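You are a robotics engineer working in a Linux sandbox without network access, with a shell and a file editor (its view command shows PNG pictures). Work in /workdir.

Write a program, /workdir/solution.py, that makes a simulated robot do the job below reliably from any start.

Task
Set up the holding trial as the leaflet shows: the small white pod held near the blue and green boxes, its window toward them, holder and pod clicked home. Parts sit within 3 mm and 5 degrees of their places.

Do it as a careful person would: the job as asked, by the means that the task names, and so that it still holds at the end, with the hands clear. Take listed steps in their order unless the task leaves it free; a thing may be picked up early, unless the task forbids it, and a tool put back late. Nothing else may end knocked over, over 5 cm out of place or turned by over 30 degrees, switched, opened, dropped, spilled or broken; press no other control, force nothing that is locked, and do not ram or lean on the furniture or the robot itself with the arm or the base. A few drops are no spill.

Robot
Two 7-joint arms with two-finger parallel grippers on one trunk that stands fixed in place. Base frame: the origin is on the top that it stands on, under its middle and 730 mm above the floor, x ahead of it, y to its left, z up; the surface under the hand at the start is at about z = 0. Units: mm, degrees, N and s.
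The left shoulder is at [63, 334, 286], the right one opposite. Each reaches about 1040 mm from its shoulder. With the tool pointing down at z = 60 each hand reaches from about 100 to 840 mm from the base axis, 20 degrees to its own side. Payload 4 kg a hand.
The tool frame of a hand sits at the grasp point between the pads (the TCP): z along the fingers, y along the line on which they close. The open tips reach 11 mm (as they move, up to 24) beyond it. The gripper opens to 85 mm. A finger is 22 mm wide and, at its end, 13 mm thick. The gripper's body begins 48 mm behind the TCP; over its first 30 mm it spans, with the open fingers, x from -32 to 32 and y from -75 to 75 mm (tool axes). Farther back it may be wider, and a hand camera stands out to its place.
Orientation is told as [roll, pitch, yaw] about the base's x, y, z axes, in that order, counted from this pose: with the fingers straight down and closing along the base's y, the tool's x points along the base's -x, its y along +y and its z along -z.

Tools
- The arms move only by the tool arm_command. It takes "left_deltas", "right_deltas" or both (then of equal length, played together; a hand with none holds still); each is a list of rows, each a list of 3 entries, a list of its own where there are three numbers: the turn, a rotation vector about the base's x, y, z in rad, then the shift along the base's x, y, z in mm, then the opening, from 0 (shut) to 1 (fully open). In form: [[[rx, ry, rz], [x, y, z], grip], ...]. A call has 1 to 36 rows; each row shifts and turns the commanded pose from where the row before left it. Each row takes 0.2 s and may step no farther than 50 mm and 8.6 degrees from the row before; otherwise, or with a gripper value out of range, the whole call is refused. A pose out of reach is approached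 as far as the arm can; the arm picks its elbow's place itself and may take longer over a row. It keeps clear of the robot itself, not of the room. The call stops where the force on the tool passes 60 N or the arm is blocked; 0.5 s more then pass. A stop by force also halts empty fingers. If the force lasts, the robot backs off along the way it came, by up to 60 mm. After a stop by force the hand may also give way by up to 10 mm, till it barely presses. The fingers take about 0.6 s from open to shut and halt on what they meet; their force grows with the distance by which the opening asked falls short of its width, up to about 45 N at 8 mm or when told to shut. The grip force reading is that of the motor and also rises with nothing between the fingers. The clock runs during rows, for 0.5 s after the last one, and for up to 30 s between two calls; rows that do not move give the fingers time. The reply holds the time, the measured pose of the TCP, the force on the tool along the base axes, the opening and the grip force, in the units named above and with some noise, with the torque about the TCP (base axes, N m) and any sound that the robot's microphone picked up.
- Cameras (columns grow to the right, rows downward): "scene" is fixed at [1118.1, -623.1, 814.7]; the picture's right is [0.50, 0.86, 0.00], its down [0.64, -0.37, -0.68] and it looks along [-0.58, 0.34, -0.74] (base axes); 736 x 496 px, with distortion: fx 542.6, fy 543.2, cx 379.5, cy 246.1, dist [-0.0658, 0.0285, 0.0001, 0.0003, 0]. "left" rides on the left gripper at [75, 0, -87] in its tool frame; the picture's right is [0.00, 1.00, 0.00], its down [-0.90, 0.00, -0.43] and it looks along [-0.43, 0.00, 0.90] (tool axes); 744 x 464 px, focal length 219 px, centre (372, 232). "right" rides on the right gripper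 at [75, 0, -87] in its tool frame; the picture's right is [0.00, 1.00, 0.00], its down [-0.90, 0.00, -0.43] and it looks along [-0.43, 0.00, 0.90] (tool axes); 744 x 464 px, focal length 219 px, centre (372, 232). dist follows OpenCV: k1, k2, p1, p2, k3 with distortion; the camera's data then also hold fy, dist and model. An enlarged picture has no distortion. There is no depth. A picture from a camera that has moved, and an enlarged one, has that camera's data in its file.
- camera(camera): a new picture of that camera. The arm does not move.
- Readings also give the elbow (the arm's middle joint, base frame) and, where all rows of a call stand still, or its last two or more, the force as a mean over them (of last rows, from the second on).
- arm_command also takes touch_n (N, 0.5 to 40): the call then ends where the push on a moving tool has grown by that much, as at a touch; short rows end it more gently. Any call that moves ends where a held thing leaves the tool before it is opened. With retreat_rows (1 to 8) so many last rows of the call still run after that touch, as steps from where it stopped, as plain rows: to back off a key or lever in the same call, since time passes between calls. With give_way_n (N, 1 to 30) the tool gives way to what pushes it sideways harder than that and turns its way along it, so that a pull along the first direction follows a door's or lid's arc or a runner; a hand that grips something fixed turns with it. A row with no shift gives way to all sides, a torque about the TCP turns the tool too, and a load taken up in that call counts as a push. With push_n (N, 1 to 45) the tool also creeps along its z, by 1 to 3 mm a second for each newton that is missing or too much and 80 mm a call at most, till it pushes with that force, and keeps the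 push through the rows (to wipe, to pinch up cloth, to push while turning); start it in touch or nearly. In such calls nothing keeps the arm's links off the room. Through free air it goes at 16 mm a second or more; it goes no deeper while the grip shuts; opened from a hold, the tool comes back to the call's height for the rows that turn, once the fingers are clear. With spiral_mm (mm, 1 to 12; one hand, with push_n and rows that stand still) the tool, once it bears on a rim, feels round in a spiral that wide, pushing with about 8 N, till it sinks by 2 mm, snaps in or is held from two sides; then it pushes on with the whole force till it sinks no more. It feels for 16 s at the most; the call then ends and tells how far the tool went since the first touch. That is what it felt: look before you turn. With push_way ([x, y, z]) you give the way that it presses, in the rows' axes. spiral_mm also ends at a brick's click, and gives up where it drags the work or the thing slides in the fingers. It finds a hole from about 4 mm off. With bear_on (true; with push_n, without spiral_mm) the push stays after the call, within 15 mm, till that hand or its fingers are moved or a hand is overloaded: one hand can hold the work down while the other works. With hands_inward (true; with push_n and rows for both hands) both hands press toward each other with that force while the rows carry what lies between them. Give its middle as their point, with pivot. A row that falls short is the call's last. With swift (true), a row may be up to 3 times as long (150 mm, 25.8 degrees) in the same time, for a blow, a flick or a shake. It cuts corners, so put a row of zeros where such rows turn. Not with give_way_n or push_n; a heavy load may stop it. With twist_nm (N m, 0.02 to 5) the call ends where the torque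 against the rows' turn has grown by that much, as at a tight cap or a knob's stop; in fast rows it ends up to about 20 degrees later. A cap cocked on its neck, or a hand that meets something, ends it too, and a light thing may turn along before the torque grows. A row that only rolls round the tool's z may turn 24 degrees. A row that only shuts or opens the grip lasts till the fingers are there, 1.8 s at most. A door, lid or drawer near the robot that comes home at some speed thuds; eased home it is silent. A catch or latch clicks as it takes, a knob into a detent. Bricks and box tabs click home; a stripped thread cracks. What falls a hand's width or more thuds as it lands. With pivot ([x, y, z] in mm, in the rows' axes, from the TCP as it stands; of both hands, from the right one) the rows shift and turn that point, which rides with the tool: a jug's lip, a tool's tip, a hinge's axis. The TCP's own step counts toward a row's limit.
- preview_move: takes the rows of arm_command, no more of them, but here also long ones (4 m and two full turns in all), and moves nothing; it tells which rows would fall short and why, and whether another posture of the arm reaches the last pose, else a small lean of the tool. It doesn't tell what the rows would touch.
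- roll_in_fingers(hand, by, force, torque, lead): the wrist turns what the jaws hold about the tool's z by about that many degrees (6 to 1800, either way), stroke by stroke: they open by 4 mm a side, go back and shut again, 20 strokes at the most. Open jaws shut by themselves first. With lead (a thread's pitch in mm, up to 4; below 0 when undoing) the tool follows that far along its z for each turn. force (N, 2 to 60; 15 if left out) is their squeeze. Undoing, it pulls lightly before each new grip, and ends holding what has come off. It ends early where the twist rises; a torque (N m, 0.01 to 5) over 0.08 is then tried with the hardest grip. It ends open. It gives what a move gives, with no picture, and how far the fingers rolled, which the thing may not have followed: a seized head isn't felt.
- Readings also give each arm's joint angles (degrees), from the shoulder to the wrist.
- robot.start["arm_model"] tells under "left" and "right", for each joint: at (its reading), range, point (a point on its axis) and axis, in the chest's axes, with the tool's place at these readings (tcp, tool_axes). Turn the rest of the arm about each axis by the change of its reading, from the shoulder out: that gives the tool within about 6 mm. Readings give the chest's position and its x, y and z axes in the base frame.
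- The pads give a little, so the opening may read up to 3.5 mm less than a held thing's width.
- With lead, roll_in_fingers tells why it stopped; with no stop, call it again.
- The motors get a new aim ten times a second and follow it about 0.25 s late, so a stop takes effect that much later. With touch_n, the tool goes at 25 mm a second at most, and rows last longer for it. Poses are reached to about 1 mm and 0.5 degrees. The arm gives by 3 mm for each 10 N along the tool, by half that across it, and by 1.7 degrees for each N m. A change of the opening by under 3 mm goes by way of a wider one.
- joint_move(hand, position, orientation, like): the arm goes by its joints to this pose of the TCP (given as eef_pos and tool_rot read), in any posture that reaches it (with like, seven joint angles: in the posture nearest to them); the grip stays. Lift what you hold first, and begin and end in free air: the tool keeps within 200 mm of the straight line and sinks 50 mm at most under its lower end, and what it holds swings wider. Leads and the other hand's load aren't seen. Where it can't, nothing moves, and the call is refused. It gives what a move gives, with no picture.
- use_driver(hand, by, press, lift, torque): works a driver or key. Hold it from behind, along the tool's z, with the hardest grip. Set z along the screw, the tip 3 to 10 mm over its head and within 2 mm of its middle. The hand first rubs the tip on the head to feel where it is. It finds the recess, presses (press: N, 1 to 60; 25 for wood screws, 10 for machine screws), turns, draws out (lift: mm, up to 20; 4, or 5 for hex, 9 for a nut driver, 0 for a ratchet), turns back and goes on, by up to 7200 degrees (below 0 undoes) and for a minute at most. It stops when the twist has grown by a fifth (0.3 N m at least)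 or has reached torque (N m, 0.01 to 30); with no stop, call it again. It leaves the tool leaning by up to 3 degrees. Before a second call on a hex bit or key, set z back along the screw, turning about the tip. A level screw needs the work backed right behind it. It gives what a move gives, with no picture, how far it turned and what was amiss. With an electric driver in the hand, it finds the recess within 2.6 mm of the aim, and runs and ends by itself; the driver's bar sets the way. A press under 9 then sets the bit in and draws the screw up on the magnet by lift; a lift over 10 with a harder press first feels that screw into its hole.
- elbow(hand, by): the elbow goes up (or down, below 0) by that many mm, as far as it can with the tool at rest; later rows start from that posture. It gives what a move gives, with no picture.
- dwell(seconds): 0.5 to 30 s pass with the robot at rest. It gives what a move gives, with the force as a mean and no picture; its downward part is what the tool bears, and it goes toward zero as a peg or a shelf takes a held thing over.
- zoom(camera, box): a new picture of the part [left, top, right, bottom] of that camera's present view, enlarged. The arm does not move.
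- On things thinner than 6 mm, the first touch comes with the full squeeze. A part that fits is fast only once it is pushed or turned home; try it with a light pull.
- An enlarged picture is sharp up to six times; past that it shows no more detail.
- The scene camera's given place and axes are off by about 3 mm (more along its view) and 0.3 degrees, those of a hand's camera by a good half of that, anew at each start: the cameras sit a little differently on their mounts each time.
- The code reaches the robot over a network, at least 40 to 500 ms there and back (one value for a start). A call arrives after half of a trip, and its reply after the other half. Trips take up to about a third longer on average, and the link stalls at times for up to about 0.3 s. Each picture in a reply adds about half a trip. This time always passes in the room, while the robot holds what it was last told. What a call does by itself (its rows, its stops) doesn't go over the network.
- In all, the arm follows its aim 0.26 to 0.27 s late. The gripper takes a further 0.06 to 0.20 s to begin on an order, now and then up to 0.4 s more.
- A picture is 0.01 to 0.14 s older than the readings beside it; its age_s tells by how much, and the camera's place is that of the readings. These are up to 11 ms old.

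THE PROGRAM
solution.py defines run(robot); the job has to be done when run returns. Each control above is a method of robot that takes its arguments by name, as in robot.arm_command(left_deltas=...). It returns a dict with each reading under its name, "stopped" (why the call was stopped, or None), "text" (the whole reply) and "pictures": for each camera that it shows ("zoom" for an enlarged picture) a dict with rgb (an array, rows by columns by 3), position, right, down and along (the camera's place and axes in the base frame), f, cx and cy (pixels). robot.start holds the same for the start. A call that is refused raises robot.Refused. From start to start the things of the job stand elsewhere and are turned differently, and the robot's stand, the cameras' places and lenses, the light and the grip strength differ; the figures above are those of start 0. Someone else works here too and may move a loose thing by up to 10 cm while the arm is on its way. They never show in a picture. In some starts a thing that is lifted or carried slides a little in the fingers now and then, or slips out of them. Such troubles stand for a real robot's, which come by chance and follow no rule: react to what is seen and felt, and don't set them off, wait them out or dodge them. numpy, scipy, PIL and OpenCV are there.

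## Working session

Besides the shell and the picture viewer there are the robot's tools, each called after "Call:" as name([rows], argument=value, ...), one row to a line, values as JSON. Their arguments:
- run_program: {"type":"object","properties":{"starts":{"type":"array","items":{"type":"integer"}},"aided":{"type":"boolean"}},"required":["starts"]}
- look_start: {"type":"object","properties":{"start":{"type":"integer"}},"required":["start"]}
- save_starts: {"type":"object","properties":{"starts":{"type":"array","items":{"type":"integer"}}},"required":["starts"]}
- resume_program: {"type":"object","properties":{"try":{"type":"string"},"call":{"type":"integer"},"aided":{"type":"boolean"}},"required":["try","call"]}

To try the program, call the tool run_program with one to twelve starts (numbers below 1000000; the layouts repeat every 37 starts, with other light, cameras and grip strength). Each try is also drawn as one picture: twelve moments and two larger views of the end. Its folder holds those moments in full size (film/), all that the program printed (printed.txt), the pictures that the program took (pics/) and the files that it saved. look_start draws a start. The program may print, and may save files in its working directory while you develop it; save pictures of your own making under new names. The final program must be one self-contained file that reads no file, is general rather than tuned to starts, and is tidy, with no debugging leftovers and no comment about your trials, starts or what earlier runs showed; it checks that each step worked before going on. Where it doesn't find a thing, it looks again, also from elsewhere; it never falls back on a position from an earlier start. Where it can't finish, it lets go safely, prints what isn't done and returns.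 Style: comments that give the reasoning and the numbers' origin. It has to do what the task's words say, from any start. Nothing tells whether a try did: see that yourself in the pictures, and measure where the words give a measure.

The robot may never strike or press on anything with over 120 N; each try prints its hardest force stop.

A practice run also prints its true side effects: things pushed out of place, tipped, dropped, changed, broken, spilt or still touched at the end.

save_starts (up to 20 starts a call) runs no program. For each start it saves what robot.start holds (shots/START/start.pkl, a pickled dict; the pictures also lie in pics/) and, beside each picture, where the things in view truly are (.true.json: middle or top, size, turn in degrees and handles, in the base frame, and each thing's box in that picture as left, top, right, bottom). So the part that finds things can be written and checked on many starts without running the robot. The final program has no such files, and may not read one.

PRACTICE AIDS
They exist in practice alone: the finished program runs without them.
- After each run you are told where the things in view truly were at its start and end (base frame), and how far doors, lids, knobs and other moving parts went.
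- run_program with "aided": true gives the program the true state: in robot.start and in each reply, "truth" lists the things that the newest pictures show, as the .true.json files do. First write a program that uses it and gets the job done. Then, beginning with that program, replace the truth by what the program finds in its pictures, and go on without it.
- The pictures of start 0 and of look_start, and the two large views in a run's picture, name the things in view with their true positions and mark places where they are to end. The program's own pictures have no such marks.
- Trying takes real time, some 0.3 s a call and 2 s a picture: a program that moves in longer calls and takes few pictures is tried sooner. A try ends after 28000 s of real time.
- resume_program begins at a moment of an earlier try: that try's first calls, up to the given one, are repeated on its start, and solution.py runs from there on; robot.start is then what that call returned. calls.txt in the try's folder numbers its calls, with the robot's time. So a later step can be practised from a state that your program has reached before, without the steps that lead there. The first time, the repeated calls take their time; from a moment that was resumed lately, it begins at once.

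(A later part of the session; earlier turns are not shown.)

```bash
cd /workdir && ls && wc -l src/*.py && cat build.sh && ls runs | tail -20
```

```text
__pycache__
build.sh
dev
f_blue.png
f_green.png
f_green18.png
f_green3.png
f_holder.png
f_holder3.png
f_plate.png
f_pod.png
f_pod18.png
m0.png
m1.png
m2.png
mont.py
pics
runs
shots
show2.py
show_true.py
solution.py
src
src_019
src_020
start0
v.png
v2.png
  166 src/10_geometry.py
  209 src/20_shapes.py
  382 src/30_vision.py
   65 src/40_kinematics.py
  271 src/50_planning.py
  149 src/60_arm.py
  441 src/70_job.py
 1683 total
#!/bin/bash
cd /workdir
python3 - "$@" <<'P'
import glob,sys
parts=[open(f).read().strip('\n') for f in sorted(glob.glob('src/*.py'))+sys.argv[1:]]
open('solution.py','w').write('\n\n\n'.join(parts)+'\n')
P
python3 -m py_compile solution.py && wc -l solution.py
020_start22
020_start28
020_start3
020_start31
020_start32
020_start36
020_start5
020_start8
021_start10
021_start11
021_start13
021_start14
021_start28
021_start3
021_start31
021_start32
021_start4
021_start6
021_start7
021_start9
```

```bash
cd /workdir && cat src/70_job.py
```

```text
# --------------------------------------------------------------------------------- job

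THERE = 0.25  # The least match at which a thing counts as seen.
DECIDED = 60  # The lead in evidence, as mm of edge, that settles which way round a part is.
SEATED = (2.4, 3.5)  # mm and degrees: inside the task's 3 and 5 by more than a fit errs.
JUST_SEATED = (3.0, 4.5)
MOST_STEPS, MOST_SETBACKS = 70, 12  # A smooth run takes ten steps.

# Rounds of overview poses: the bearing from the arm's column, the distance from it, and the
# way that the picture's top points (0 is outward). The fingers hide its lower half, and
# turned sideways it spans the whole reach.
OVERVIEWS = [[(-45, 400, 90), (-10, 400, 90), (15, 400, -90), (50, 400, -90)],
             [(65, 330, 75), (30, 300, 0), (-15, 330, 0), (-30, 480, -90), (-70, 330, 90)],
             [(-30, 500, 90), (0, 520, -60), (30, 450, 120), (50, 330, 90)]]


def around(shape, pose, margin):
    """The corners of a thing's box, widened by the margin."""
    return apply(pose, corners(widened(shape.bounds, margin)))


class Job:
    """The steps of the job, each of which checks its result or raises a Setback."""

    def __init__(self, robot):
        self.arm = Arm(robot)
        self.room = Room(self.arm.model)
        self.poses = self.room.poses
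        self.leads = {}  # For each thing, other poses at which the overview may have seen it.
        self.doubted = {PLATE, *PARTS}  # Things that need a close look before they are relied on.
        self.clicked = set()
        self.seatings = dict.fromkeys(PARTS, 0)
        self.inspected = False  # Whether all has been looked over since the last grip.
        # The part in the hand, its pose in the tool frame, and its width between the fingers.
        self.held, self.hold, self.span = None, None, None

    # Getting about

    def travel(self, goal, opening=WIDEST):
        """Takes the empty hand to the goal; the fingers take the opening once they are up."""
        load = [(np.eye(4), gripper_boxes(width)) for width in (self.arm.opening, opening)]
        up, across, down = self.room.route(self.arm.aim, goal, load, HEADROOM)
        self.arm.follow(up)
        self.arm.opening = opening
        self.arm.follow(across)
        self.arm.raise_elbow()
        with contextlib.suppress(Setback):  # It only tidies the posture, with the tool at rest.
            self.arm.take_posture(across[-1])
        if across[-1][2, 3] > goal[2, 3]:
            self.arm.follow(down)

    def carry(self, target):
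        """Takes the held part to just over the target, and returns its pose there."""
        heights = np.arange(20, 80, 5)
        poses = moved(target, np.outer(heights, Z))
        clear = self.room.clearance(poses, [(np.eye(4), self.held.boxes)])
        above = poses[np.argmax(clear >= min(14, clear.max()))]
        load = [(np.eye(4), gripper_boxes(self.span)), (self.hold, self.held.boxes)]
        self.arm.follow(*self.room.route(self.arm.aim, above @ inverse(self.hold), load, 25))
        self.arm.raise_elbow()
        return above

    # Looking

    def close_view(self, shape, pose, views):
        """A view of a thing from close by, from another side than the views so far."""
        used = [view.camera for view in views]
        for tool in self.room.viewpoints(shape, pose, self.arm.mount, self.arm.posture, used)[:5]:
            with contextlib.suppress(Setback):
                self.travel(tool)
                return self.arm.look(around(shape, pose, 14))
        raise Setback(f"the {shape.name} can't be seen from close by")

    def overview(self, stage):
        """Looks over the table from high up, and finds all that is not where it was."""
        views = []
        for bearing, distance, heading in OVERVIEWS[stage]:
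            eye = self.arm.model.base + turn(Z, bearing) @ (distance, 0, 465)
            tool = frame(turn(Z, bearing + heading) @ DOWNWARD, eye) @ inverse(self.arm.mount)
            with contextlib.suppress(Setback):  # The views overlap, so one may be left out.
                (self.travel if self.poses else self.arm.take_posture)(tool)
                views.append(self.arm.look())
        if not views:
            raise Setback("the hand can't get up for an overview")
        places = (350, 50, 0) + flat_grid(640, 8)
        places = self.arm.model.base + places[np.linalg.norm(places, axis=1) < 1000]
        for shape in ({PLATE, LEAFLET} | self.exposed()) & set(self.poses):
            fit = Fit(shape, self.poses[shape], views, self.room.solids(shape))
            if fit.match < THERE and fit.in_view > 0.3:
                del self.poses[shape]
                self.doubted.add(shape)
        # Later rounds also try for a part that has landed on the plate or on the green box.
        floors = [(0,), (0, 15.5), (0, 15.5, 51)][stage]
        for shape in [PLATE, LEAFLET] + PARTS:
            if shape not in self.poses:
                self.spot(shape, views, places, floors if shape in PARTS else (0,))
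        if PLATE in self.poses:
            under_plate = around(PLATE, self.poses[PLATE], 0)
            self.room.bare = bare_table(views, self.room.solids(), places[::5], under_plate)

    def survey(self):
        """Takes overviews till the plate is found, and the leaflet if it is anywhere near."""
        for stage in range(len(OVERVIEWS)):
            self.overview(stage)
            if PLATE in self.poses and LEAFLET in self.poses:
                return
        if PLATE not in self.poses:
            raise Setback("the plate is not to be seen")

    def spot(self, shape, views, places, floors):
        """Searches overviews for a thing. It takes the best fit, and keeps the others as leads."""
        others = self.room.solids()
        keys = sightings(shape, views, others, places, floors, {LEAFLET: 20, POD: 10}.get(shape, 4))
        # A part may also have stayed in its seat, or halfway in.
        seat_known = shape in PARTS and SEATS[shape][0] in self.poses
        guesses = [moved(self.room.seat(shape), 5 * Z)] if seat_known else []
        found = []
        for fit in search(shape, views, others, keys, floors, guesses):
            fresh = all(shape.error(fit.pose, other.pose)[0] > 30 for other in found)
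            if fresh and fit.match > THERE / 2 and fit.in_view > 0.4:
                found.append(fit)
        found.sort(key=lambda fit: fit.match < THERE)
        self.leads[shape] = [fit.pose for fit in found[:3]]
        if found and found[0].match >= THERE:
            self.poses[shape] = self.leads[shape].pop(0)
            self.doubted.add(shape)

    def calibrate(self):
        """Fits the camera's true place on the hand, and the plate's pose, from four sides."""
        views, pose = [], self.poses[PLATE]
        for _ in range(4):
            views.append(self.close_view(PLATE, pose, views))
        others = self.room.solids(PLATE)
        # The plate lies flat on the surface that the base frame starts from.
        heading = np.degrees(np.arctan2(pose[1, 0], pose[0, 0]))
        pose = frame(turn(Z, heading), pose[:3, 3] * (1, 1, 0))
        mount, leeway = self.arm.mount, (0.05, 0.05, 3, 10, 10, 0.1)
        for reaches in (12, 10, 8, 6, 4, 3, 2, 1.2), (3, 2, 1.2, 1.2, 0.8, 0.8):
            pose, correction = refine(PLATE, pose, views, others, reaches, leeway, mount=True)
            mount = mount @ correction
        if min(Fit(PLATE, pose, [view], others).match for view in views) < 2 * THERE:
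            del self.poses[PLATE]
            raise Setback("the plate is not where it seemed to be")
        self.poses[PLATE], self.arm.mount = pose, mount
        self.doubted.discard(PLATE)

    def examine(self, part, pose):
        """The part's exact pose if it is near this one, else None.

        It is looked at from two sides, and from more till it is clear which way round it is.
        """
        others, seated = self.room.solids(part), self.near_seat(part)
        views = [self.close_view(part, pose, [])]
        while len(views) < 4:
            views.append(self.close_view(part, pose, views))
            keys = [apply(pose, part.key_point)]
            floors = {0, max(0, round(lowest(pose, part.boxes)))}
            # A seat hides much of a part but leaves it little play, so that is tried first.
            fits = variants(part, pose, views, others, SNUG) if seated else []
            if not fits or fits[0].match < 1.6 * THERE:
                fits = search(part, views, others, keys, floors, [pose])
            if fits and THERE / 2 < fits[0].match < 1.6 * THERE:
                fits = search(part, views, others, keys, floors, [fits[0].pose], askew=True)
            if not fits or fits[0].match < THERE:
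                return None
            best, pose = fits[0], fits[0].pose
            rivals = [fit.evidence for fit in fits if part.error(fit.pose, pose)[1] > 30]
            if best.in_view > 0.6 and best.evidence > max(rivals, default=0) + DECIDED:
                break
        return pose

    def find(self, part):
        """Makes sure of the part's pose, with new overviews if it is not where it was."""
        for stage in range(len(OVERVIEWS) + 1):
            while part in self.poses or self.leads.get(part):
                guess = self.poses[part] if part in self.poses else self.leads[part].pop(0)
                pose = self.examine(part, guess)
                if pose is not None:
                    self.poses[part], self.leads[part] = pose, []
                    self.doubted.discard(part)
                    return
                self.poses.pop(part, None)
            if stage < len(OVERVIEWS):
                self.overview(stage)
        raise Setback(f"the {part.name} is not to be found")

    def confirm(self, shape, pose):
        """The thing's pose by a picture from where the hand is, if that is close to this one."""
        view, others = self.arm.look(around(shape, pose, 10)), self.room.solids(shape)
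        if self.held:
            others.append((self.arm.pose @ self.hold, self.held.boxes))
            if Fit(shape, pose, [view], others).in_view < 0.15:
                return pose  # The held part hides it; then the touch will tell.
        fitted = refine(shape, pose, [view], others, (3, 2, 1.2, 0.8), SNUG)
        if Fit(shape, fitted, [view], others).match < THERE or shape.error(fitted, pose)[0] > 4:
            self.doubted.add(shape)
            raise Setback(f"the {shape.name} is not where it should be")
        return fitted

    def check_grip(self):
        # The pads give, so the opening may read up to 3.5 mm less than the part's width.
        if not -4 < self.arm.width - self.span < 3:
            raise Setback(f"the {self.held.name} is not squarely between the fingers")

    def measure_hold(self):
        """Fits the held part's pose in the hand. The flat pads let it slide and pivot only."""
        self.check_grip()
        part = self.held
        views = [self.arm.look(around(part, self.arm.pose @ self.hold, 12))]
        tool, others = self.arm.pose, self.room.solids()
        before, closing = tool @ self.hold, abs(self.hold[1, :3]) > 0.9
        loose = np.r_[np.where(closing, 10, 0.4), np.where(closing, 0.5, 10)]
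        tries = [(before, [0.4] * 6), (before, loose)]
        for size in (1, 1, 3, 3):
            spread = (0, 4 * size, 0, 3 * size, 0, 3 * size)
            tries.append((jiggle(part, before, views, others, spread, tool[:3, :3]), loose))
        fits = [Fit(part, refine(part, guess, views, others, (2, 1.2, 0.8, 0.6), leeway),
                    views, others) for guess, leeway in tries]
        fits = [fit for fit in fits if fits_in(part, fit.pose, others, 4)] or fits[:1]
        # One view can fit poses far apart, so the farther it has slid, the better it must fit.
        # Only the edges count here, since the few spots in view say little.
        doubts = np.array([min(sum(part.error(fit.pose, before)) / 90, 0.4) for fit in fits])
        best = fits[np.argmax([fit.edge_share for fit in fits] / (1 + doubts))]
        self.check_grip()
        if best.match < THERE:
            raise Setback(f"the {part.name} can't be made out in the hand")
        self.hold = inverse(tool) @ best.pose

    # Handling

    def pick(self, part, width, grasp):
        self.room.tried[part].append(grasp)
        self.travel(self.poses[part] @ grasp @ BACK, min(width + PLAY, WIDEST))
        # Someone may have moved it while the arm was on its way.
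        self.poses[part] = self.confirm(part, self.poses[part])
        tool = self.poses[part] @ grasp
        self.arm.follow([tool @ BACK])
        if self.arm.feel(tool, 6):
            self.arm.follow([tool @ BACK])
            raise Setback(f"the fingers met something on their way round the {part.name}")
        self.held, self.hold, self.span = part, inverse(grasp), width
        self.inspected = False
        self.arm.open_to(0)
        self.check_grip()
        # The fingers centre the part and square it; the rest is as the hand came to stand.
        off = inverse(tool) @ self.arm.pose
        pivot = turn(Y, np.degrees(turn_between(np.eye(4), off)[1]))
        self.hold = inverse(grasp @ frame(pivot, off[:3, 3] * (1, 0, 1)))
        del self.poses[part]
        self.clicked.discard(part)
        self.arm.snapped = False
        self.arm.follow([moved(self.arm.aim, LIFT * Z)])
        self.measure_hold()

    def can_let_go(self, tool):
        """Whether a planned pose will still do, now that the part has shifted in the fingers."""
        return np.isfinite(self.room.strain(tool[None], self.span, self.held, slack=1)[0])

    def release(self):
        self.poses[self.held] = self.arm.pose @ self.hold
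        self.held = None
        self.arm.open_to(self.span + PLAY)
        self.arm.feel(self.arm.aim @ BACK, 10)

    def set_down(self, target):
        """Puts the held part on the table and lets go once it stands there."""
        self.carry(target)
        with contextlib.suppress(Setback):  # The touch finds the table even if the look fails.
            self.measure_hold()
        tool = target @ inverse(self.hold)
        if self.can_let_go(tool):
            self.arm.follow([moved(tool, 18 * Z)])
        self.arm.feel(moved(self.arm.aim, -70 * Z), 3, step=2)
        self.doubted.add(self.held)
        self.release()

    def insert(self, target):
        """Seats the held part, lets go and looks whether it sits right."""
        part, parent = self.held, SEATS[self.held][0]
        for _ in range(4):
            above = self.carry(target)
            self.measure_hold()  # It may have slid on the way.
            if parent.error(self.confirm(parent, self.poses[parent]), self.poses[parent])[0] > 2:
                self.doubted.add(parent)
                raise Setback(f"the {parent.name} has moved")
            if not self.can_let_go(target @ inverse(self.hold)):
                raise Setback(f"the {part.name} has slid too far in the fingers")
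            self.arm.follow([above @ inverse(self.hold)])
            if self.push_home(target):
                break
            self.arm.follow([moved(self.arm.aim, LIFT * Z)])
        else:
            raise Setback(f"the {part.name} doesn't go into the {parent.name}")
        self.release()
        self.seatings[part] += 1
        if self.arm.snapped:
            self.clicked.add(part)
        self.poses[part] = self.confirm(part, target)

    def push_home(self, target):
        """Lowers the held part into its seat, and tells whether it has got there."""
        part = self.held

        def height():
            return (self.arm.pose @ self.hold)[2, 3] - target[2, 3]

        self.arm.feel(moved(target, -5 * Z) @ inverse(self.hold), 5, step=1.5)
        # The holes have 0.5 mm of play and no chamfers, less than the arm's own error.
        if height() > DEPTHS[part] - 3:
            self.check_grip()
            self.arm.feel_round()
        self.measure_hold()
        if part not in CLICKING:
            return self.sits(part, self.arm.pose @ self.hold)
        if height() < DEPTHS[part] - 3:
            # A catch holds the part as it leans when it takes, so it is first set straight.
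            tool = target @ inverse(self.hold)
            self.arm.follow([moved(tool, max(height(), 0) * Z)])
            self.arm.press(tool)
        return self.arm.snapped

    def free_hand(self):
        """After a setback: sets down what is still held, and draws the hand back."""
        part = self.held
        if not part:
            return
        self.arm.open_to(0)
        if part in self.poses or self.arm.width < 10:  # It was never lifted, or it has fallen.
            self.held = None
            self.arm.open_to(max(self.arm.width, self.span) + PLAY)
            self.arm.feel(self.arm.aim @ BACK, 10)
            return
        now, self.span = self.arm.pose @ self.hold, self.arm.width
        stops = self.room.stops(part, now)
        plan = self.room.cheapest(part, self.span, inverse(self.hold)[None], [0], stops)
        self.set_down(plan[2] if plan else now)

    # The whole

    def sits(self, part, pose):
        """Whether that pose is the part's place, by the plate and by what it sits in."""
        errors = [part.error(pose, self.room.place(part))]
        if part is HOLDER and POD not in self.clicked:
            # Its lean shifts the pod, which has another 0.6 mm of play in the cup.
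            distance, angle = POD.error(pose @ frame(place=SEATS[POD][1]), self.room.place(POD))
            errors.append((distance + 0.6, angle))
        # Seating a part over and over has its own risks, so then less of a margin will do.
        limits = SEATED if self.seatings[part] < 3 else JUST_SEATED
        in_seat = np.less(part.error(pose, self.room.seat(part)), JUST_SEATED).all()
        return in_seat and np.less(errors, limits).all()

    def near_seat(self, part):
        return (part in self.poses and SEATS[part][0] in self.poses
                and np.less(part.error(self.poses[part], self.room.seat(part)), 5).all())

    def exposed(self):
        """The parts with no other in them. One that sits right vouches for the one it hides."""
        return set(PARTS) - {SEATS[part][0] for part in PARTS if self.near_seat(part)}

    def done(self, part):
        parent = SEATS[part][0]
        return (part in self.poses and part not in self.doubted and parent in self.poses
                and (parent is PLATE or self.done(parent))
                and (part in self.clicked or part not in CLICKING)
                and self.sits(part, self.poses[part]))

    def undone(self):
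        return [part for part in PARTS if not self.done(part)]

    def move_aside(self, part):
        plan = self.room.transfer(part, grasps_of(part), self.room.stops(part, self.poses[part]))
        if not plan:
            raise Setback(f"the {part.name} can't be gripped where it is")
        self.pick(part, *plan[:2])
        self.set_down(plan[2])

    def step(self, part):
        """Takes the part to its seat or, if no grasp does for both, to a stop on the way."""
        self.find(part)
        if PLATE in self.doubted or self.undone()[:1] != [part]:
            return  # The search has shown something else amiss, or this part is home after all.
        for other in PARTS:
            # A part that is in this one, or on its seat, has to go first.
            ways = np.array([moved(self.poses[part], 15 * Z), moved(self.room.seat(part), 15 * Z)])
            if other is not part and other in self.poses and other is not SEATS[part][0]:
                if gap(ways, part.boxes, self.poses[other], other.boxes).min() < 0:
                    self.find(other)
                    self.move_aside(other)
                    return
        if plan := self.room.transfer(part, self.room.seating_grips(part), self.room.seats(part)):
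            self.pick(part, *plan[:2])
            self.insert(plan[2])
        else:
            self.move_aside(part)

    def work(self):
        """Goes on till all four parts have been seen home, or too much has gone wrong."""
        lost, setbacks = True, 0
        for _ in range(MOST_STEPS):
            try:
                self.free_hand()
                if lost or PLATE not in self.poses:
                    self.survey()
                    lost = False
                if PLATE in self.doubted:
                    self.calibrate()
                if self.undone():
                    self.step(self.undone()[0])
                elif self.inspected:
                    return
                else:
                    self.doubted |= self.exposed()
                    self.inspected = True
            except Setback as setback:
                print("Setback:", setback)
                self.doubted |= self.exposed()
                lost, setbacks = True, setbacks + 1
                if setbacks == MOST_SETBACKS:
                    return

    def withdraw(self):
        """Lets go of what may still be held, and lifts the hand well clear."""
        with contextlib.suppress(Setback):
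            self.free_hand()
        with contextlib.suppress(Setback):
            if self.held:  # There is no way to the bare table, so it stays on what is below it.
                self.arm.feel(moved(self.arm.aim, -self.arm.aim[2, 3] * Z), 3, step=2)
                self.release()
            load = [(np.eye(4), gripper_boxes(self.arm.opening))]
            top = self.room.raised(self.arm.aim, load, 300)
            if top is not None:
                self.arm.follow([top])


def run(robot):
    job = Job(robot)
    job.arm.make_room()
    job.work()
    job.withdraw()
    for part in job.undone():
        print(f"Not done: the {part.name} is not home in the {SEATS[part][0].name}.")
```

```bash
cd /workdir && cat src/10_geometry.py src/20_shapes.py
```

```text
"""Set up the holding trial as its leaflet shows.

The green box goes into the plate's pocket, the blue box into the green one's, the holder
into the plate's socket and the pod into the holder's cup. All four end up turned like the
plate, so that the pod's window faces the boxes.

The right arm does the work. Things are found by fitting their known edges and colours to
pictures. Each part is looked at before it is gripped, in the hand and after it is let go;
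a part that lies, or is out of easy reach, is first set down upright on a free spot.

Units are mm, degrees, N and s. A pose is a 4 x 4 matrix in the base frame.
"""
import contextlib
import functools
import itertools
import re

import cv2
import numpy as np
from scipy import ndimage
from scipy.spatial import Delaunay
from scipy.spatial.transform import Rotation

X, Y, Z = np.eye(3)


class Setback(Exception):
    """A step did not work out; the caller looks again and tries anew."""


# ---------------------------------------------------------------------------- geometry

def unit(v):
    return v / (np.linalg.norm(v, axis=-1, keepdims=True) + 1e-12)


def turn(axis, degrees):
    """Rotation matrix, or a stack of them for several angles."""
    return Rotation.from_rotvec(np.multiply.outer(np.radians(degrees), axis)).as_matrix()


def frame(rotation=np.eye(3), place=(0, 0, 0)):
    """Pose, or a stack of poses, from rotations and places."""
    rotation, place = np.asarray(rotation, float), np.asarray(place, float)
    pose = np.zeros(np.broadcast_shapes(rotation.shape[:-2], place.shape[:-1]) + (4, 4))
    pose[..., :3, :3], pose[..., :3, 3], pose[..., 3, 3] = rotation, place, 1
    return pose


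def inverse(pose):
    return np.linalg.inv(pose)


def moved(pose, shift):
    """The pose shifted along the base's axes."""
    return frame(place=shift) @ pose


def apply(pose, points):
    points = np.asarray(points, float)
    if points.ndim == 1:
        return pose[..., :3, :3] @ points + pose[..., :3, 3]
    return points @ np.swapaxes(pose[..., :3, :3], -1, -2) + pose[..., None, :3, 3]


def twisted(vector, about=(0, 0, 0)):
    """The small motion (rotation vector in rad, then shift) about a point, as a pose."""
    rotation = Rotation.from_rotvec(vector[..., :3]).as_matrix()
    return frame(rotation, vector[..., 3:] + about - rotation @ np.asarray(about, float))


def turn_between(start, end):
    """Rotation vector (rad, base axes) that turns one pose into the other."""
    change = end[..., :3, :3] @ np.swapaxes(start[..., :3, :3], -1, -2)
    return Rotation.from_matrix(change).as_rotvec()


def angle_between(start, end):
    return np.degrees(np.linalg.norm(turn_between(start, end), axis=-1))


def line(start, end, step):
    """Poses after start up to end, at most step mm and 7 degrees apart."""
    change = np.r_[turn_between(start, end), end[:3, 3] - start[:3, 3]]
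    count = int(np.ceil(max(np.linalg.norm(change[3:]) / step, angle_between(start, end) / 7, 1)))
    return twisted(np.outer(np.arange(1, count + 1) / count, change), start[:3, 3]) @ start


def box(x, y, z):
    """A box as its lowest and highest corner; a single number is a half width."""
    return np.array([(-s, s) if np.isscalar(s) else sorted(s) for s in (x, y, z)], float).T


def corners(solid):
    return np.array(list(itertools.product(*solid.T)))


def hull(boxes):
    """The one box round several, as a set of boxes."""
    return np.array([[boxes[:, 0].min(0), boxes[:, 1].max(0)]])


def lowest(poses, boxes):
    """The height of the boxes' lowest corner at each pose."""
    up, middle, half = poses[..., 2, :3], boxes.mean(1), (boxes[:, 1] - boxes[:, 0]) / 2
    return (up @ middle.T - abs(up) @ half.T).min(-1) + poses[..., 2, 3]


def widened(boxes, margin):
    return boxes + [[-margin], [margin]]


def distance_to(points, pose, boxes):
    """How far each point is from the nearest of the boxes."""
    own = ((points - pose[:3, 3]) @ pose[:3, :3])[..., None, :]
    return np.linalg.norm(own - np.clip(own, boxes[:, 0], boxes[:, 1]), axis=-1).min(-1)


def pierced(points, eye, boxes):
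    """Whether the sight line from each point to the eye passes through one of the boxes."""
    points = np.asarray(points, np.float32)
    way = (eye - points).astype(np.float32)
    way[np.abs(way) < 1e-6] = 1e-6
    hit = np.zeros(points.shape[:-1], bool)
    for low, high in np.asarray(boxes, np.float32):
        a, b = (low - points) / way, (high - points) / way
        near, far = np.minimum(a, b), np.maximum(a, b)
        enter = np.maximum(np.maximum(near[..., 0], near[..., 1]), near[..., 2])
        leave = np.minimum(np.minimum(far[..., 0], far[..., 1]), far[..., 2])
        hit |= (leave > enter) & (leave > 0) & (enter < 1)
    return hit


def hidden(points, eyes, solids):
    """The same for solids, each given as its pose and its boxes."""
    points, eyes = np.broadcast_arrays(points, eyes)
    hit = np.zeros(points.shape[:-1], bool)
    for pose, boxes in solids:
        ends, starts = ((v[~hit] - pose[:3, 3]) @ pose[:3, :3] for v in (points, eyes))
        behind = pierced(ends, starts, hull(boxes))
        behind[behind] = pierced(ends[behind], starts[behind], boxes)
        hit[~hit] = behind
    return hit


def gap(poses, boxes, other_pose, other_boxes):
    """Least gap between two sets of boxes, for each pose of the first; below 0 if they overlap.

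    By the separating axis theorem: it is the widest gap along the 15 axes of a pair.
    """
    own = (inverse(other_pose) @ poses).astype(np.float32)
    sides = np.swapaxes(own[:, :3, :3], 1, 2)
    fixed = np.broadcast_to(np.eye(3, dtype=np.float32), sides.shape)
    crossed = np.cross(sides[:, :, None], fixed[:, None]).reshape(-1, 9, 3)
    crossed[np.linalg.norm(crossed, axis=2) < 1e-3] = Z
    axes = np.concatenate([sides, fixed, unit(crossed)], axis=1)

    def spans(directions, solids):
        low, high = solids.astype(np.float32).transpose(1, 2, 0)
        return directions @ (high + low) / 2, abs(directions) @ (high - low) / 2

    middle, half = spans(axes @ own[:, :3, :3], boxes)
    other_middle, other_half = spans(axes, other_boxes)
    middle = middle + axes @ own[:, :3, 3:]
    apart = abs(middle[..., None] - other_middle[:, :, None]) - half[..., None]
    return (apart - other_half[:, :, None]).max(1).min((1, 2))
# ------------------------------------------------------------------------------ shapes
# Sizes are measured from enlarged pictures. Each part's frame has its origin in the middle
# of its underside, z up, and x toward the socket's end of the plate when it is in place.

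ROUNDING = 0.3  # Edges are rounded by about 1 mm, so they show 0.3 mm inside the sharp box.


def outline(solid, axis, side, skip=0.0):
    """The four edges of one face of a box, each shortened by skip at both ends."""
    a, b = [k for k in range(3) if k != axis]
    edges = []
    for along, across in ((a, b), (b, a)):
        for end in (0, 1):
            edge = solid.copy()
            edge[:, axis], edge[:, across] = solid[side, axis], solid[end, across]
            edge[:, along] += (skip, -skip)
            edges.append(edge)
    return edges


def posts(solid):
    """The four upright edges of a box."""
    return list(corners(solid).reshape(4, 2, 3))


def cage(solid, inset=ROUNDING):
    """All twelve edges of a box."""
    solid = widened(solid, -inset)
    return outline(solid, 2, 0) + outline(solid, 2, 1) + posts(solid)


def hollowed(solid, hole):
    """The floor and the four walls that a hole from above leaves of a box."""
    pieces = []
    for axis, side in ((2, 0), (0, 0), (0, 1), (1, 0), (1, 1)):
        piece = solid.copy()
        piece[1 - side, axis] = hole[side, axis]
        pieces.append(piece)
    return pieces


def speckles(solid, colour):
    """Four spots of a colour on each face of a box."""
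    middle, half = solid.mean(0), (solid[1] - solid[0]) / 2
    return [(middle + half * np.roll((side, a, b), axis), colour)
            for axis in range(3) for side in (-1, 1) for a in (-0.6, 0.6) for b in (-0.6, 0.6)]


def along_edges(edges, spacing):
    """Points on the edges, clear of the corners, and the edges' directions there."""
    points, ways = [], []
    for start, end in np.array(edges, float):
        count = max(1, round(np.linalg.norm(end - start) / spacing))
        shares = 0.08 + 0.84 * (np.arange(count) + 0.5) / count
        points += [start + (end - start) * share for share in shares]
        ways += [unit(end - start)] * count
    return np.array(points), np.array(ways)


UPRIGHT = [np.eye(3)]
LYING = [turn(axis, angle) for axis in (X, Y) for angle in (90, -90)]
ANY_FACE = UPRIGHT + LYING + [turn(X, 180)]
HALF_TURNS = [np.eye(3), turn(Z, 180), turn(X, 180), turn(Y, 180)]


class Shape:
    """What a thing looks like, and the room it takes.

    boxes: its solid. edges: the lines it shows. spots: points with their colour.
    key: the colour that gives it away and the point where that is. rests: how it can lie.
    alike: turns about its middle after which it looks similar. same: those that change nothing.
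    grips: the axes along which the fingers may close, each with the box that they then hold.
    """

    def __init__(self, name, boxes, edges, spots, key, rests=UPRIGHT, alike=UPRIGHT,
                 same=UPRIGHT, grips=()):
        self.name, self.boxes, self.rests, self.grips = name, np.array(boxes), rests, grips
        self.key_colour, self.key_point = key[0], np.array(key[1], float)
        self.bounds = hull(self.boxes)[0]
        self.middle = self.bounds.mean(0)
        self.radius = np.linalg.norm(self.bounds[1] - self.middle)
        self.alike, self.same = (np.array([frame(r, self.middle - r @ self.middle) for r in turns])
                                 for turns in (alike, same))
        self.sparse = along_edges(edges, self.radius / 5)
        self.spacing = min(self.radius / 25, 6)
        self.dense = along_edges(edges, self.spacing)
        self.spots = np.array([point for point, _ in spots], float)
        self.spot_colours = np.array([colour for _, colour in spots])

    def resting(self, rotations, floor=0.0):
        """Poses with these rotations, the middle over the origin, the lowest corner on a floor."""
        places = -rotations @ self.middle
        places[..., 2] = floor - lowest(frame(rotations), self.boxes)
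        return frame(rotations, places)

    def error(self, pose, goal):
        """Distance and angle from a pose to the nearest one that counts as the goal."""
        distance = np.linalg.norm(apply(pose, self.middle) - apply(goal, self.middle))
        return distance, angle_between(pose, goal @ self.same).min()


def plate_shape():
    slab, pocket = box(115, 60, (0, 15.5)), box((-78.6, 6.6), 28.6, (9, 15.5))
    collar, socket = box((44, 88), 22, (15.5, 34)), box((50.5, 81.5), 15.5, (16, 34))
    label = box((-80, 20), (-54, -38), (15.5, 15.5))
    rim = widened(collar, -ROUNDING)
    edges = (outline(slab, 2, 1, skip=8) + outline(pocket, 2, 1) + outline(rim, 2, 1, skip=2)
             + outline(socket, 2, 1) + outline(label, 2, 1))
    spots = [((x, y, 16), "yellow") for x in (-76, -55, -30, -5, 16) for y in (-52, -40)]
    spots += [((x, y, 16), "dark") for x in (-100, 30, 102) for y in (-45, 0, 45)]
    return Shape("plate", hollowed(slab, pocket) + hollowed(collar, socket), edges, spots,
                 key=("yellow", (-30, -46, 16)))


def green_shape():
    body, pocket = box(42, 28, (0, 42)), box((-13.6, 37.6), 22.6, (34, 42))
    # It is too long to grip end to end, but the pocket's thick wall can be pinched that way.
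    wall, solid_end = box((-42, -13.6), 22.6, (34, 42)), box((-42, -13.6), 28, (0, 42))
    return Shape("green box", hollowed(body, pocket), cage(body) + cage(pocket, 0),
                 speckles(body, "green"), key=("green", (0, 0, 21)), rests=ANY_FACE,
                 alike=HALF_TURNS, grips=[(0, wall), (1, body), (2, solid_end)])


def blue_shape():
    body = box(25, 22, (0, 62))
    return Shape("blue box", [body], cage(body), speckles(body, "blue"),
                 key=("blue", (0, 0, 31)), rests=UPRIGHT + LYING[::2], same=HALF_TURNS,
                 grips=[(0, body), (1, body), (2, body)])


def holder_shape():
    foot, stem = box(15, 15, (0, 32)), box(6.5, 6.5, (32, 71))
    cup, well = box(17.5, 22.5, (71, 90)), box(14.4, 19.4, (76, 90))
    tabs = [box((14.4, 18.4), (6 * side, 16 * side), (90, 113)) for side in (1, -1)]
    edges = cage(foot) + cage(cup) + outline(well, 2, 1) + outline(well, 2, 0)
    spots = speckles(cup, "black")
    for tab in tabs:
        shank = tab - [[0, 0, 0], [0, 0, 6]]  # The last 6 mm taper to an edge at the back.
        edges += posts(shank) + outline(tab, 0, 1)[1:2]
        spots += speckles(shank, "orange")[:8]
    return Shape("holder", [foot, stem] + hollowed(cup, well) + tabs, edges, spots,
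                 key=("orange", (16, 0, 101)), rests=UPRIGHT + LYING, alike=HALF_TURNS[:2],
                 grips=[(0, cup), (1, cup)])


def pod_shape():
    body, top = box(14, 19, (0, 57)), box(11.3, 16.3, (57, 60))
    window = box((-14, -14), 12, (31.5, 50))
    spots = [(point, "white") for point, _ in speckles(body, "white")
             if point[0] > -14 or point[2] < 28]
    for y, z in itertools.product((-8, 8), (35, 41, 47)):
        # Where the window would be if the pod were turned, it is white.
        spots += [((-14, y, z), "black"), ((14, y, z), "white"), ((14, y, 60 - z), "white")]
    spots += [((x, y, 60), "white") for x in (-7, 7) for y in (-10, 10)]
    # Only its lower edges are rounded.
    edges = (outline(widened(body, -ROUNDING), 2, 0) + posts(body) + outline(body, 2, 1)
             + outline(top, 2, 1) + outline(window, 0, 0))
    return Shape("pod", [body, top], edges, spots, key=("pale corner", (0, 0, 30)),
                 rests=ANY_FACE, alike=HALF_TURNS, grips=[(0, body), (1, body)])


def leaflet_shape():
    """A board that leans back at 60 degrees; x runs along its foot and y up its face."""
    board, top_view = box(210, (3, 303), (-4, 0)), box((58, 196), (31, 103), (0, 0))
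    rules = [((-202, y, 0), (202, y, 0)) for y in (142, 274)]
    rules += [((x, low, 0), (x, high, 0)) for x, low, high in
              ((-100, 9, 274), (52, 9, 142), (0, 142, 274), (100, 142, 274))]
    drawn = {"green": [(-62, 205), (-38, 208), (-46, 48), (89, 67), (-15, 260)],
             "blue": [(114, 67), (-34, 78), (42, 217), (83, 260)],
             "dark": [(68, 67), (142, 85), (185, 42), (-172, 186), (-72, 36)],
             "white": [(-175, 105), (-70, 115), (125, 19), (120, 290), (-165, 228), (20, 25)]}
    spots = [((x, y, 0), colour) for colour, places in drawn.items() for x, y in places]
    prop = [box(190, (50, 190), (-85, -4)), box(190, (80, 130), (-135, -4))]
    return Shape("leaflet", [board] + prop, outline(board, 2, 1) + outline(top_view, 2, 1) + rules,
                 spots, key=("green", (-50, 205, 0)), rests=[turn(X, 60)])


PLATE, LEAFLET = plate_shape(), leaflet_shape()
GREEN, BLUE, HOLDER, POD = green_shape(), blue_shape(), holder_shape(), pod_shape()

# The leaflet's steps in their order: what each part goes into, and its origin's place there.
SEATS = {GREEN: (PLATE, (-36, 0, 9)), BLUE: (GREEN, (12, 0, 34)),
         HOLDER: (PLATE, (66, 0, 16)), POD: (HOLDER, (0, 0, 75.7))}
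DEPTHS = {GREEN: 6.5, BLUE: 8, HOLDER: 18, POD: 14.3}  # From each seat's rim to its floor.
PARTS = list(SEATS)
CLICKING = (HOLDER, POD)

WIDEST = 85.0


def finger_reach(width):
    """How far the tips stand beyond the TCP; the fingers swing forward as they shut."""
    return 24 - 13 * (width / WIDEST) ** 3


def gripper_boxes(width):
    """The gripper in its tool frame, measured from pictures of it. The pads come first."""
    half, tip = width / 2, finger_reach(width)
    fingers = [(11, half, half + 13, tip - 38, tip),  # pad
               (15, half, half + 33, tip - 60, tip - 38),  # knuckle
               (18, np.clip(half - 1, 0, 28), half + 10, -80, tip - 52),  # inner link
               (14, 55, 75, -105, -37)]  # outer link
    boxes = [box(x, (side * y0, side * y1), (z0, z1))
             for x, y0, y1, z0, z1 in fingers for side in (1, -1)]
    return np.array(boxes + [box(22, 42, (-105, -56)),  # palm
                             box(46, 46, (-310, -105)),  # body and wrist
                             box((-53, -30), 18, (-122, -84)),  # box opposite the camera
                             box((40, 83), 46, (-166, -137)),  # bracket over the camera
                             box((40, 99), 17, (-124, -85))])  # camera
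```

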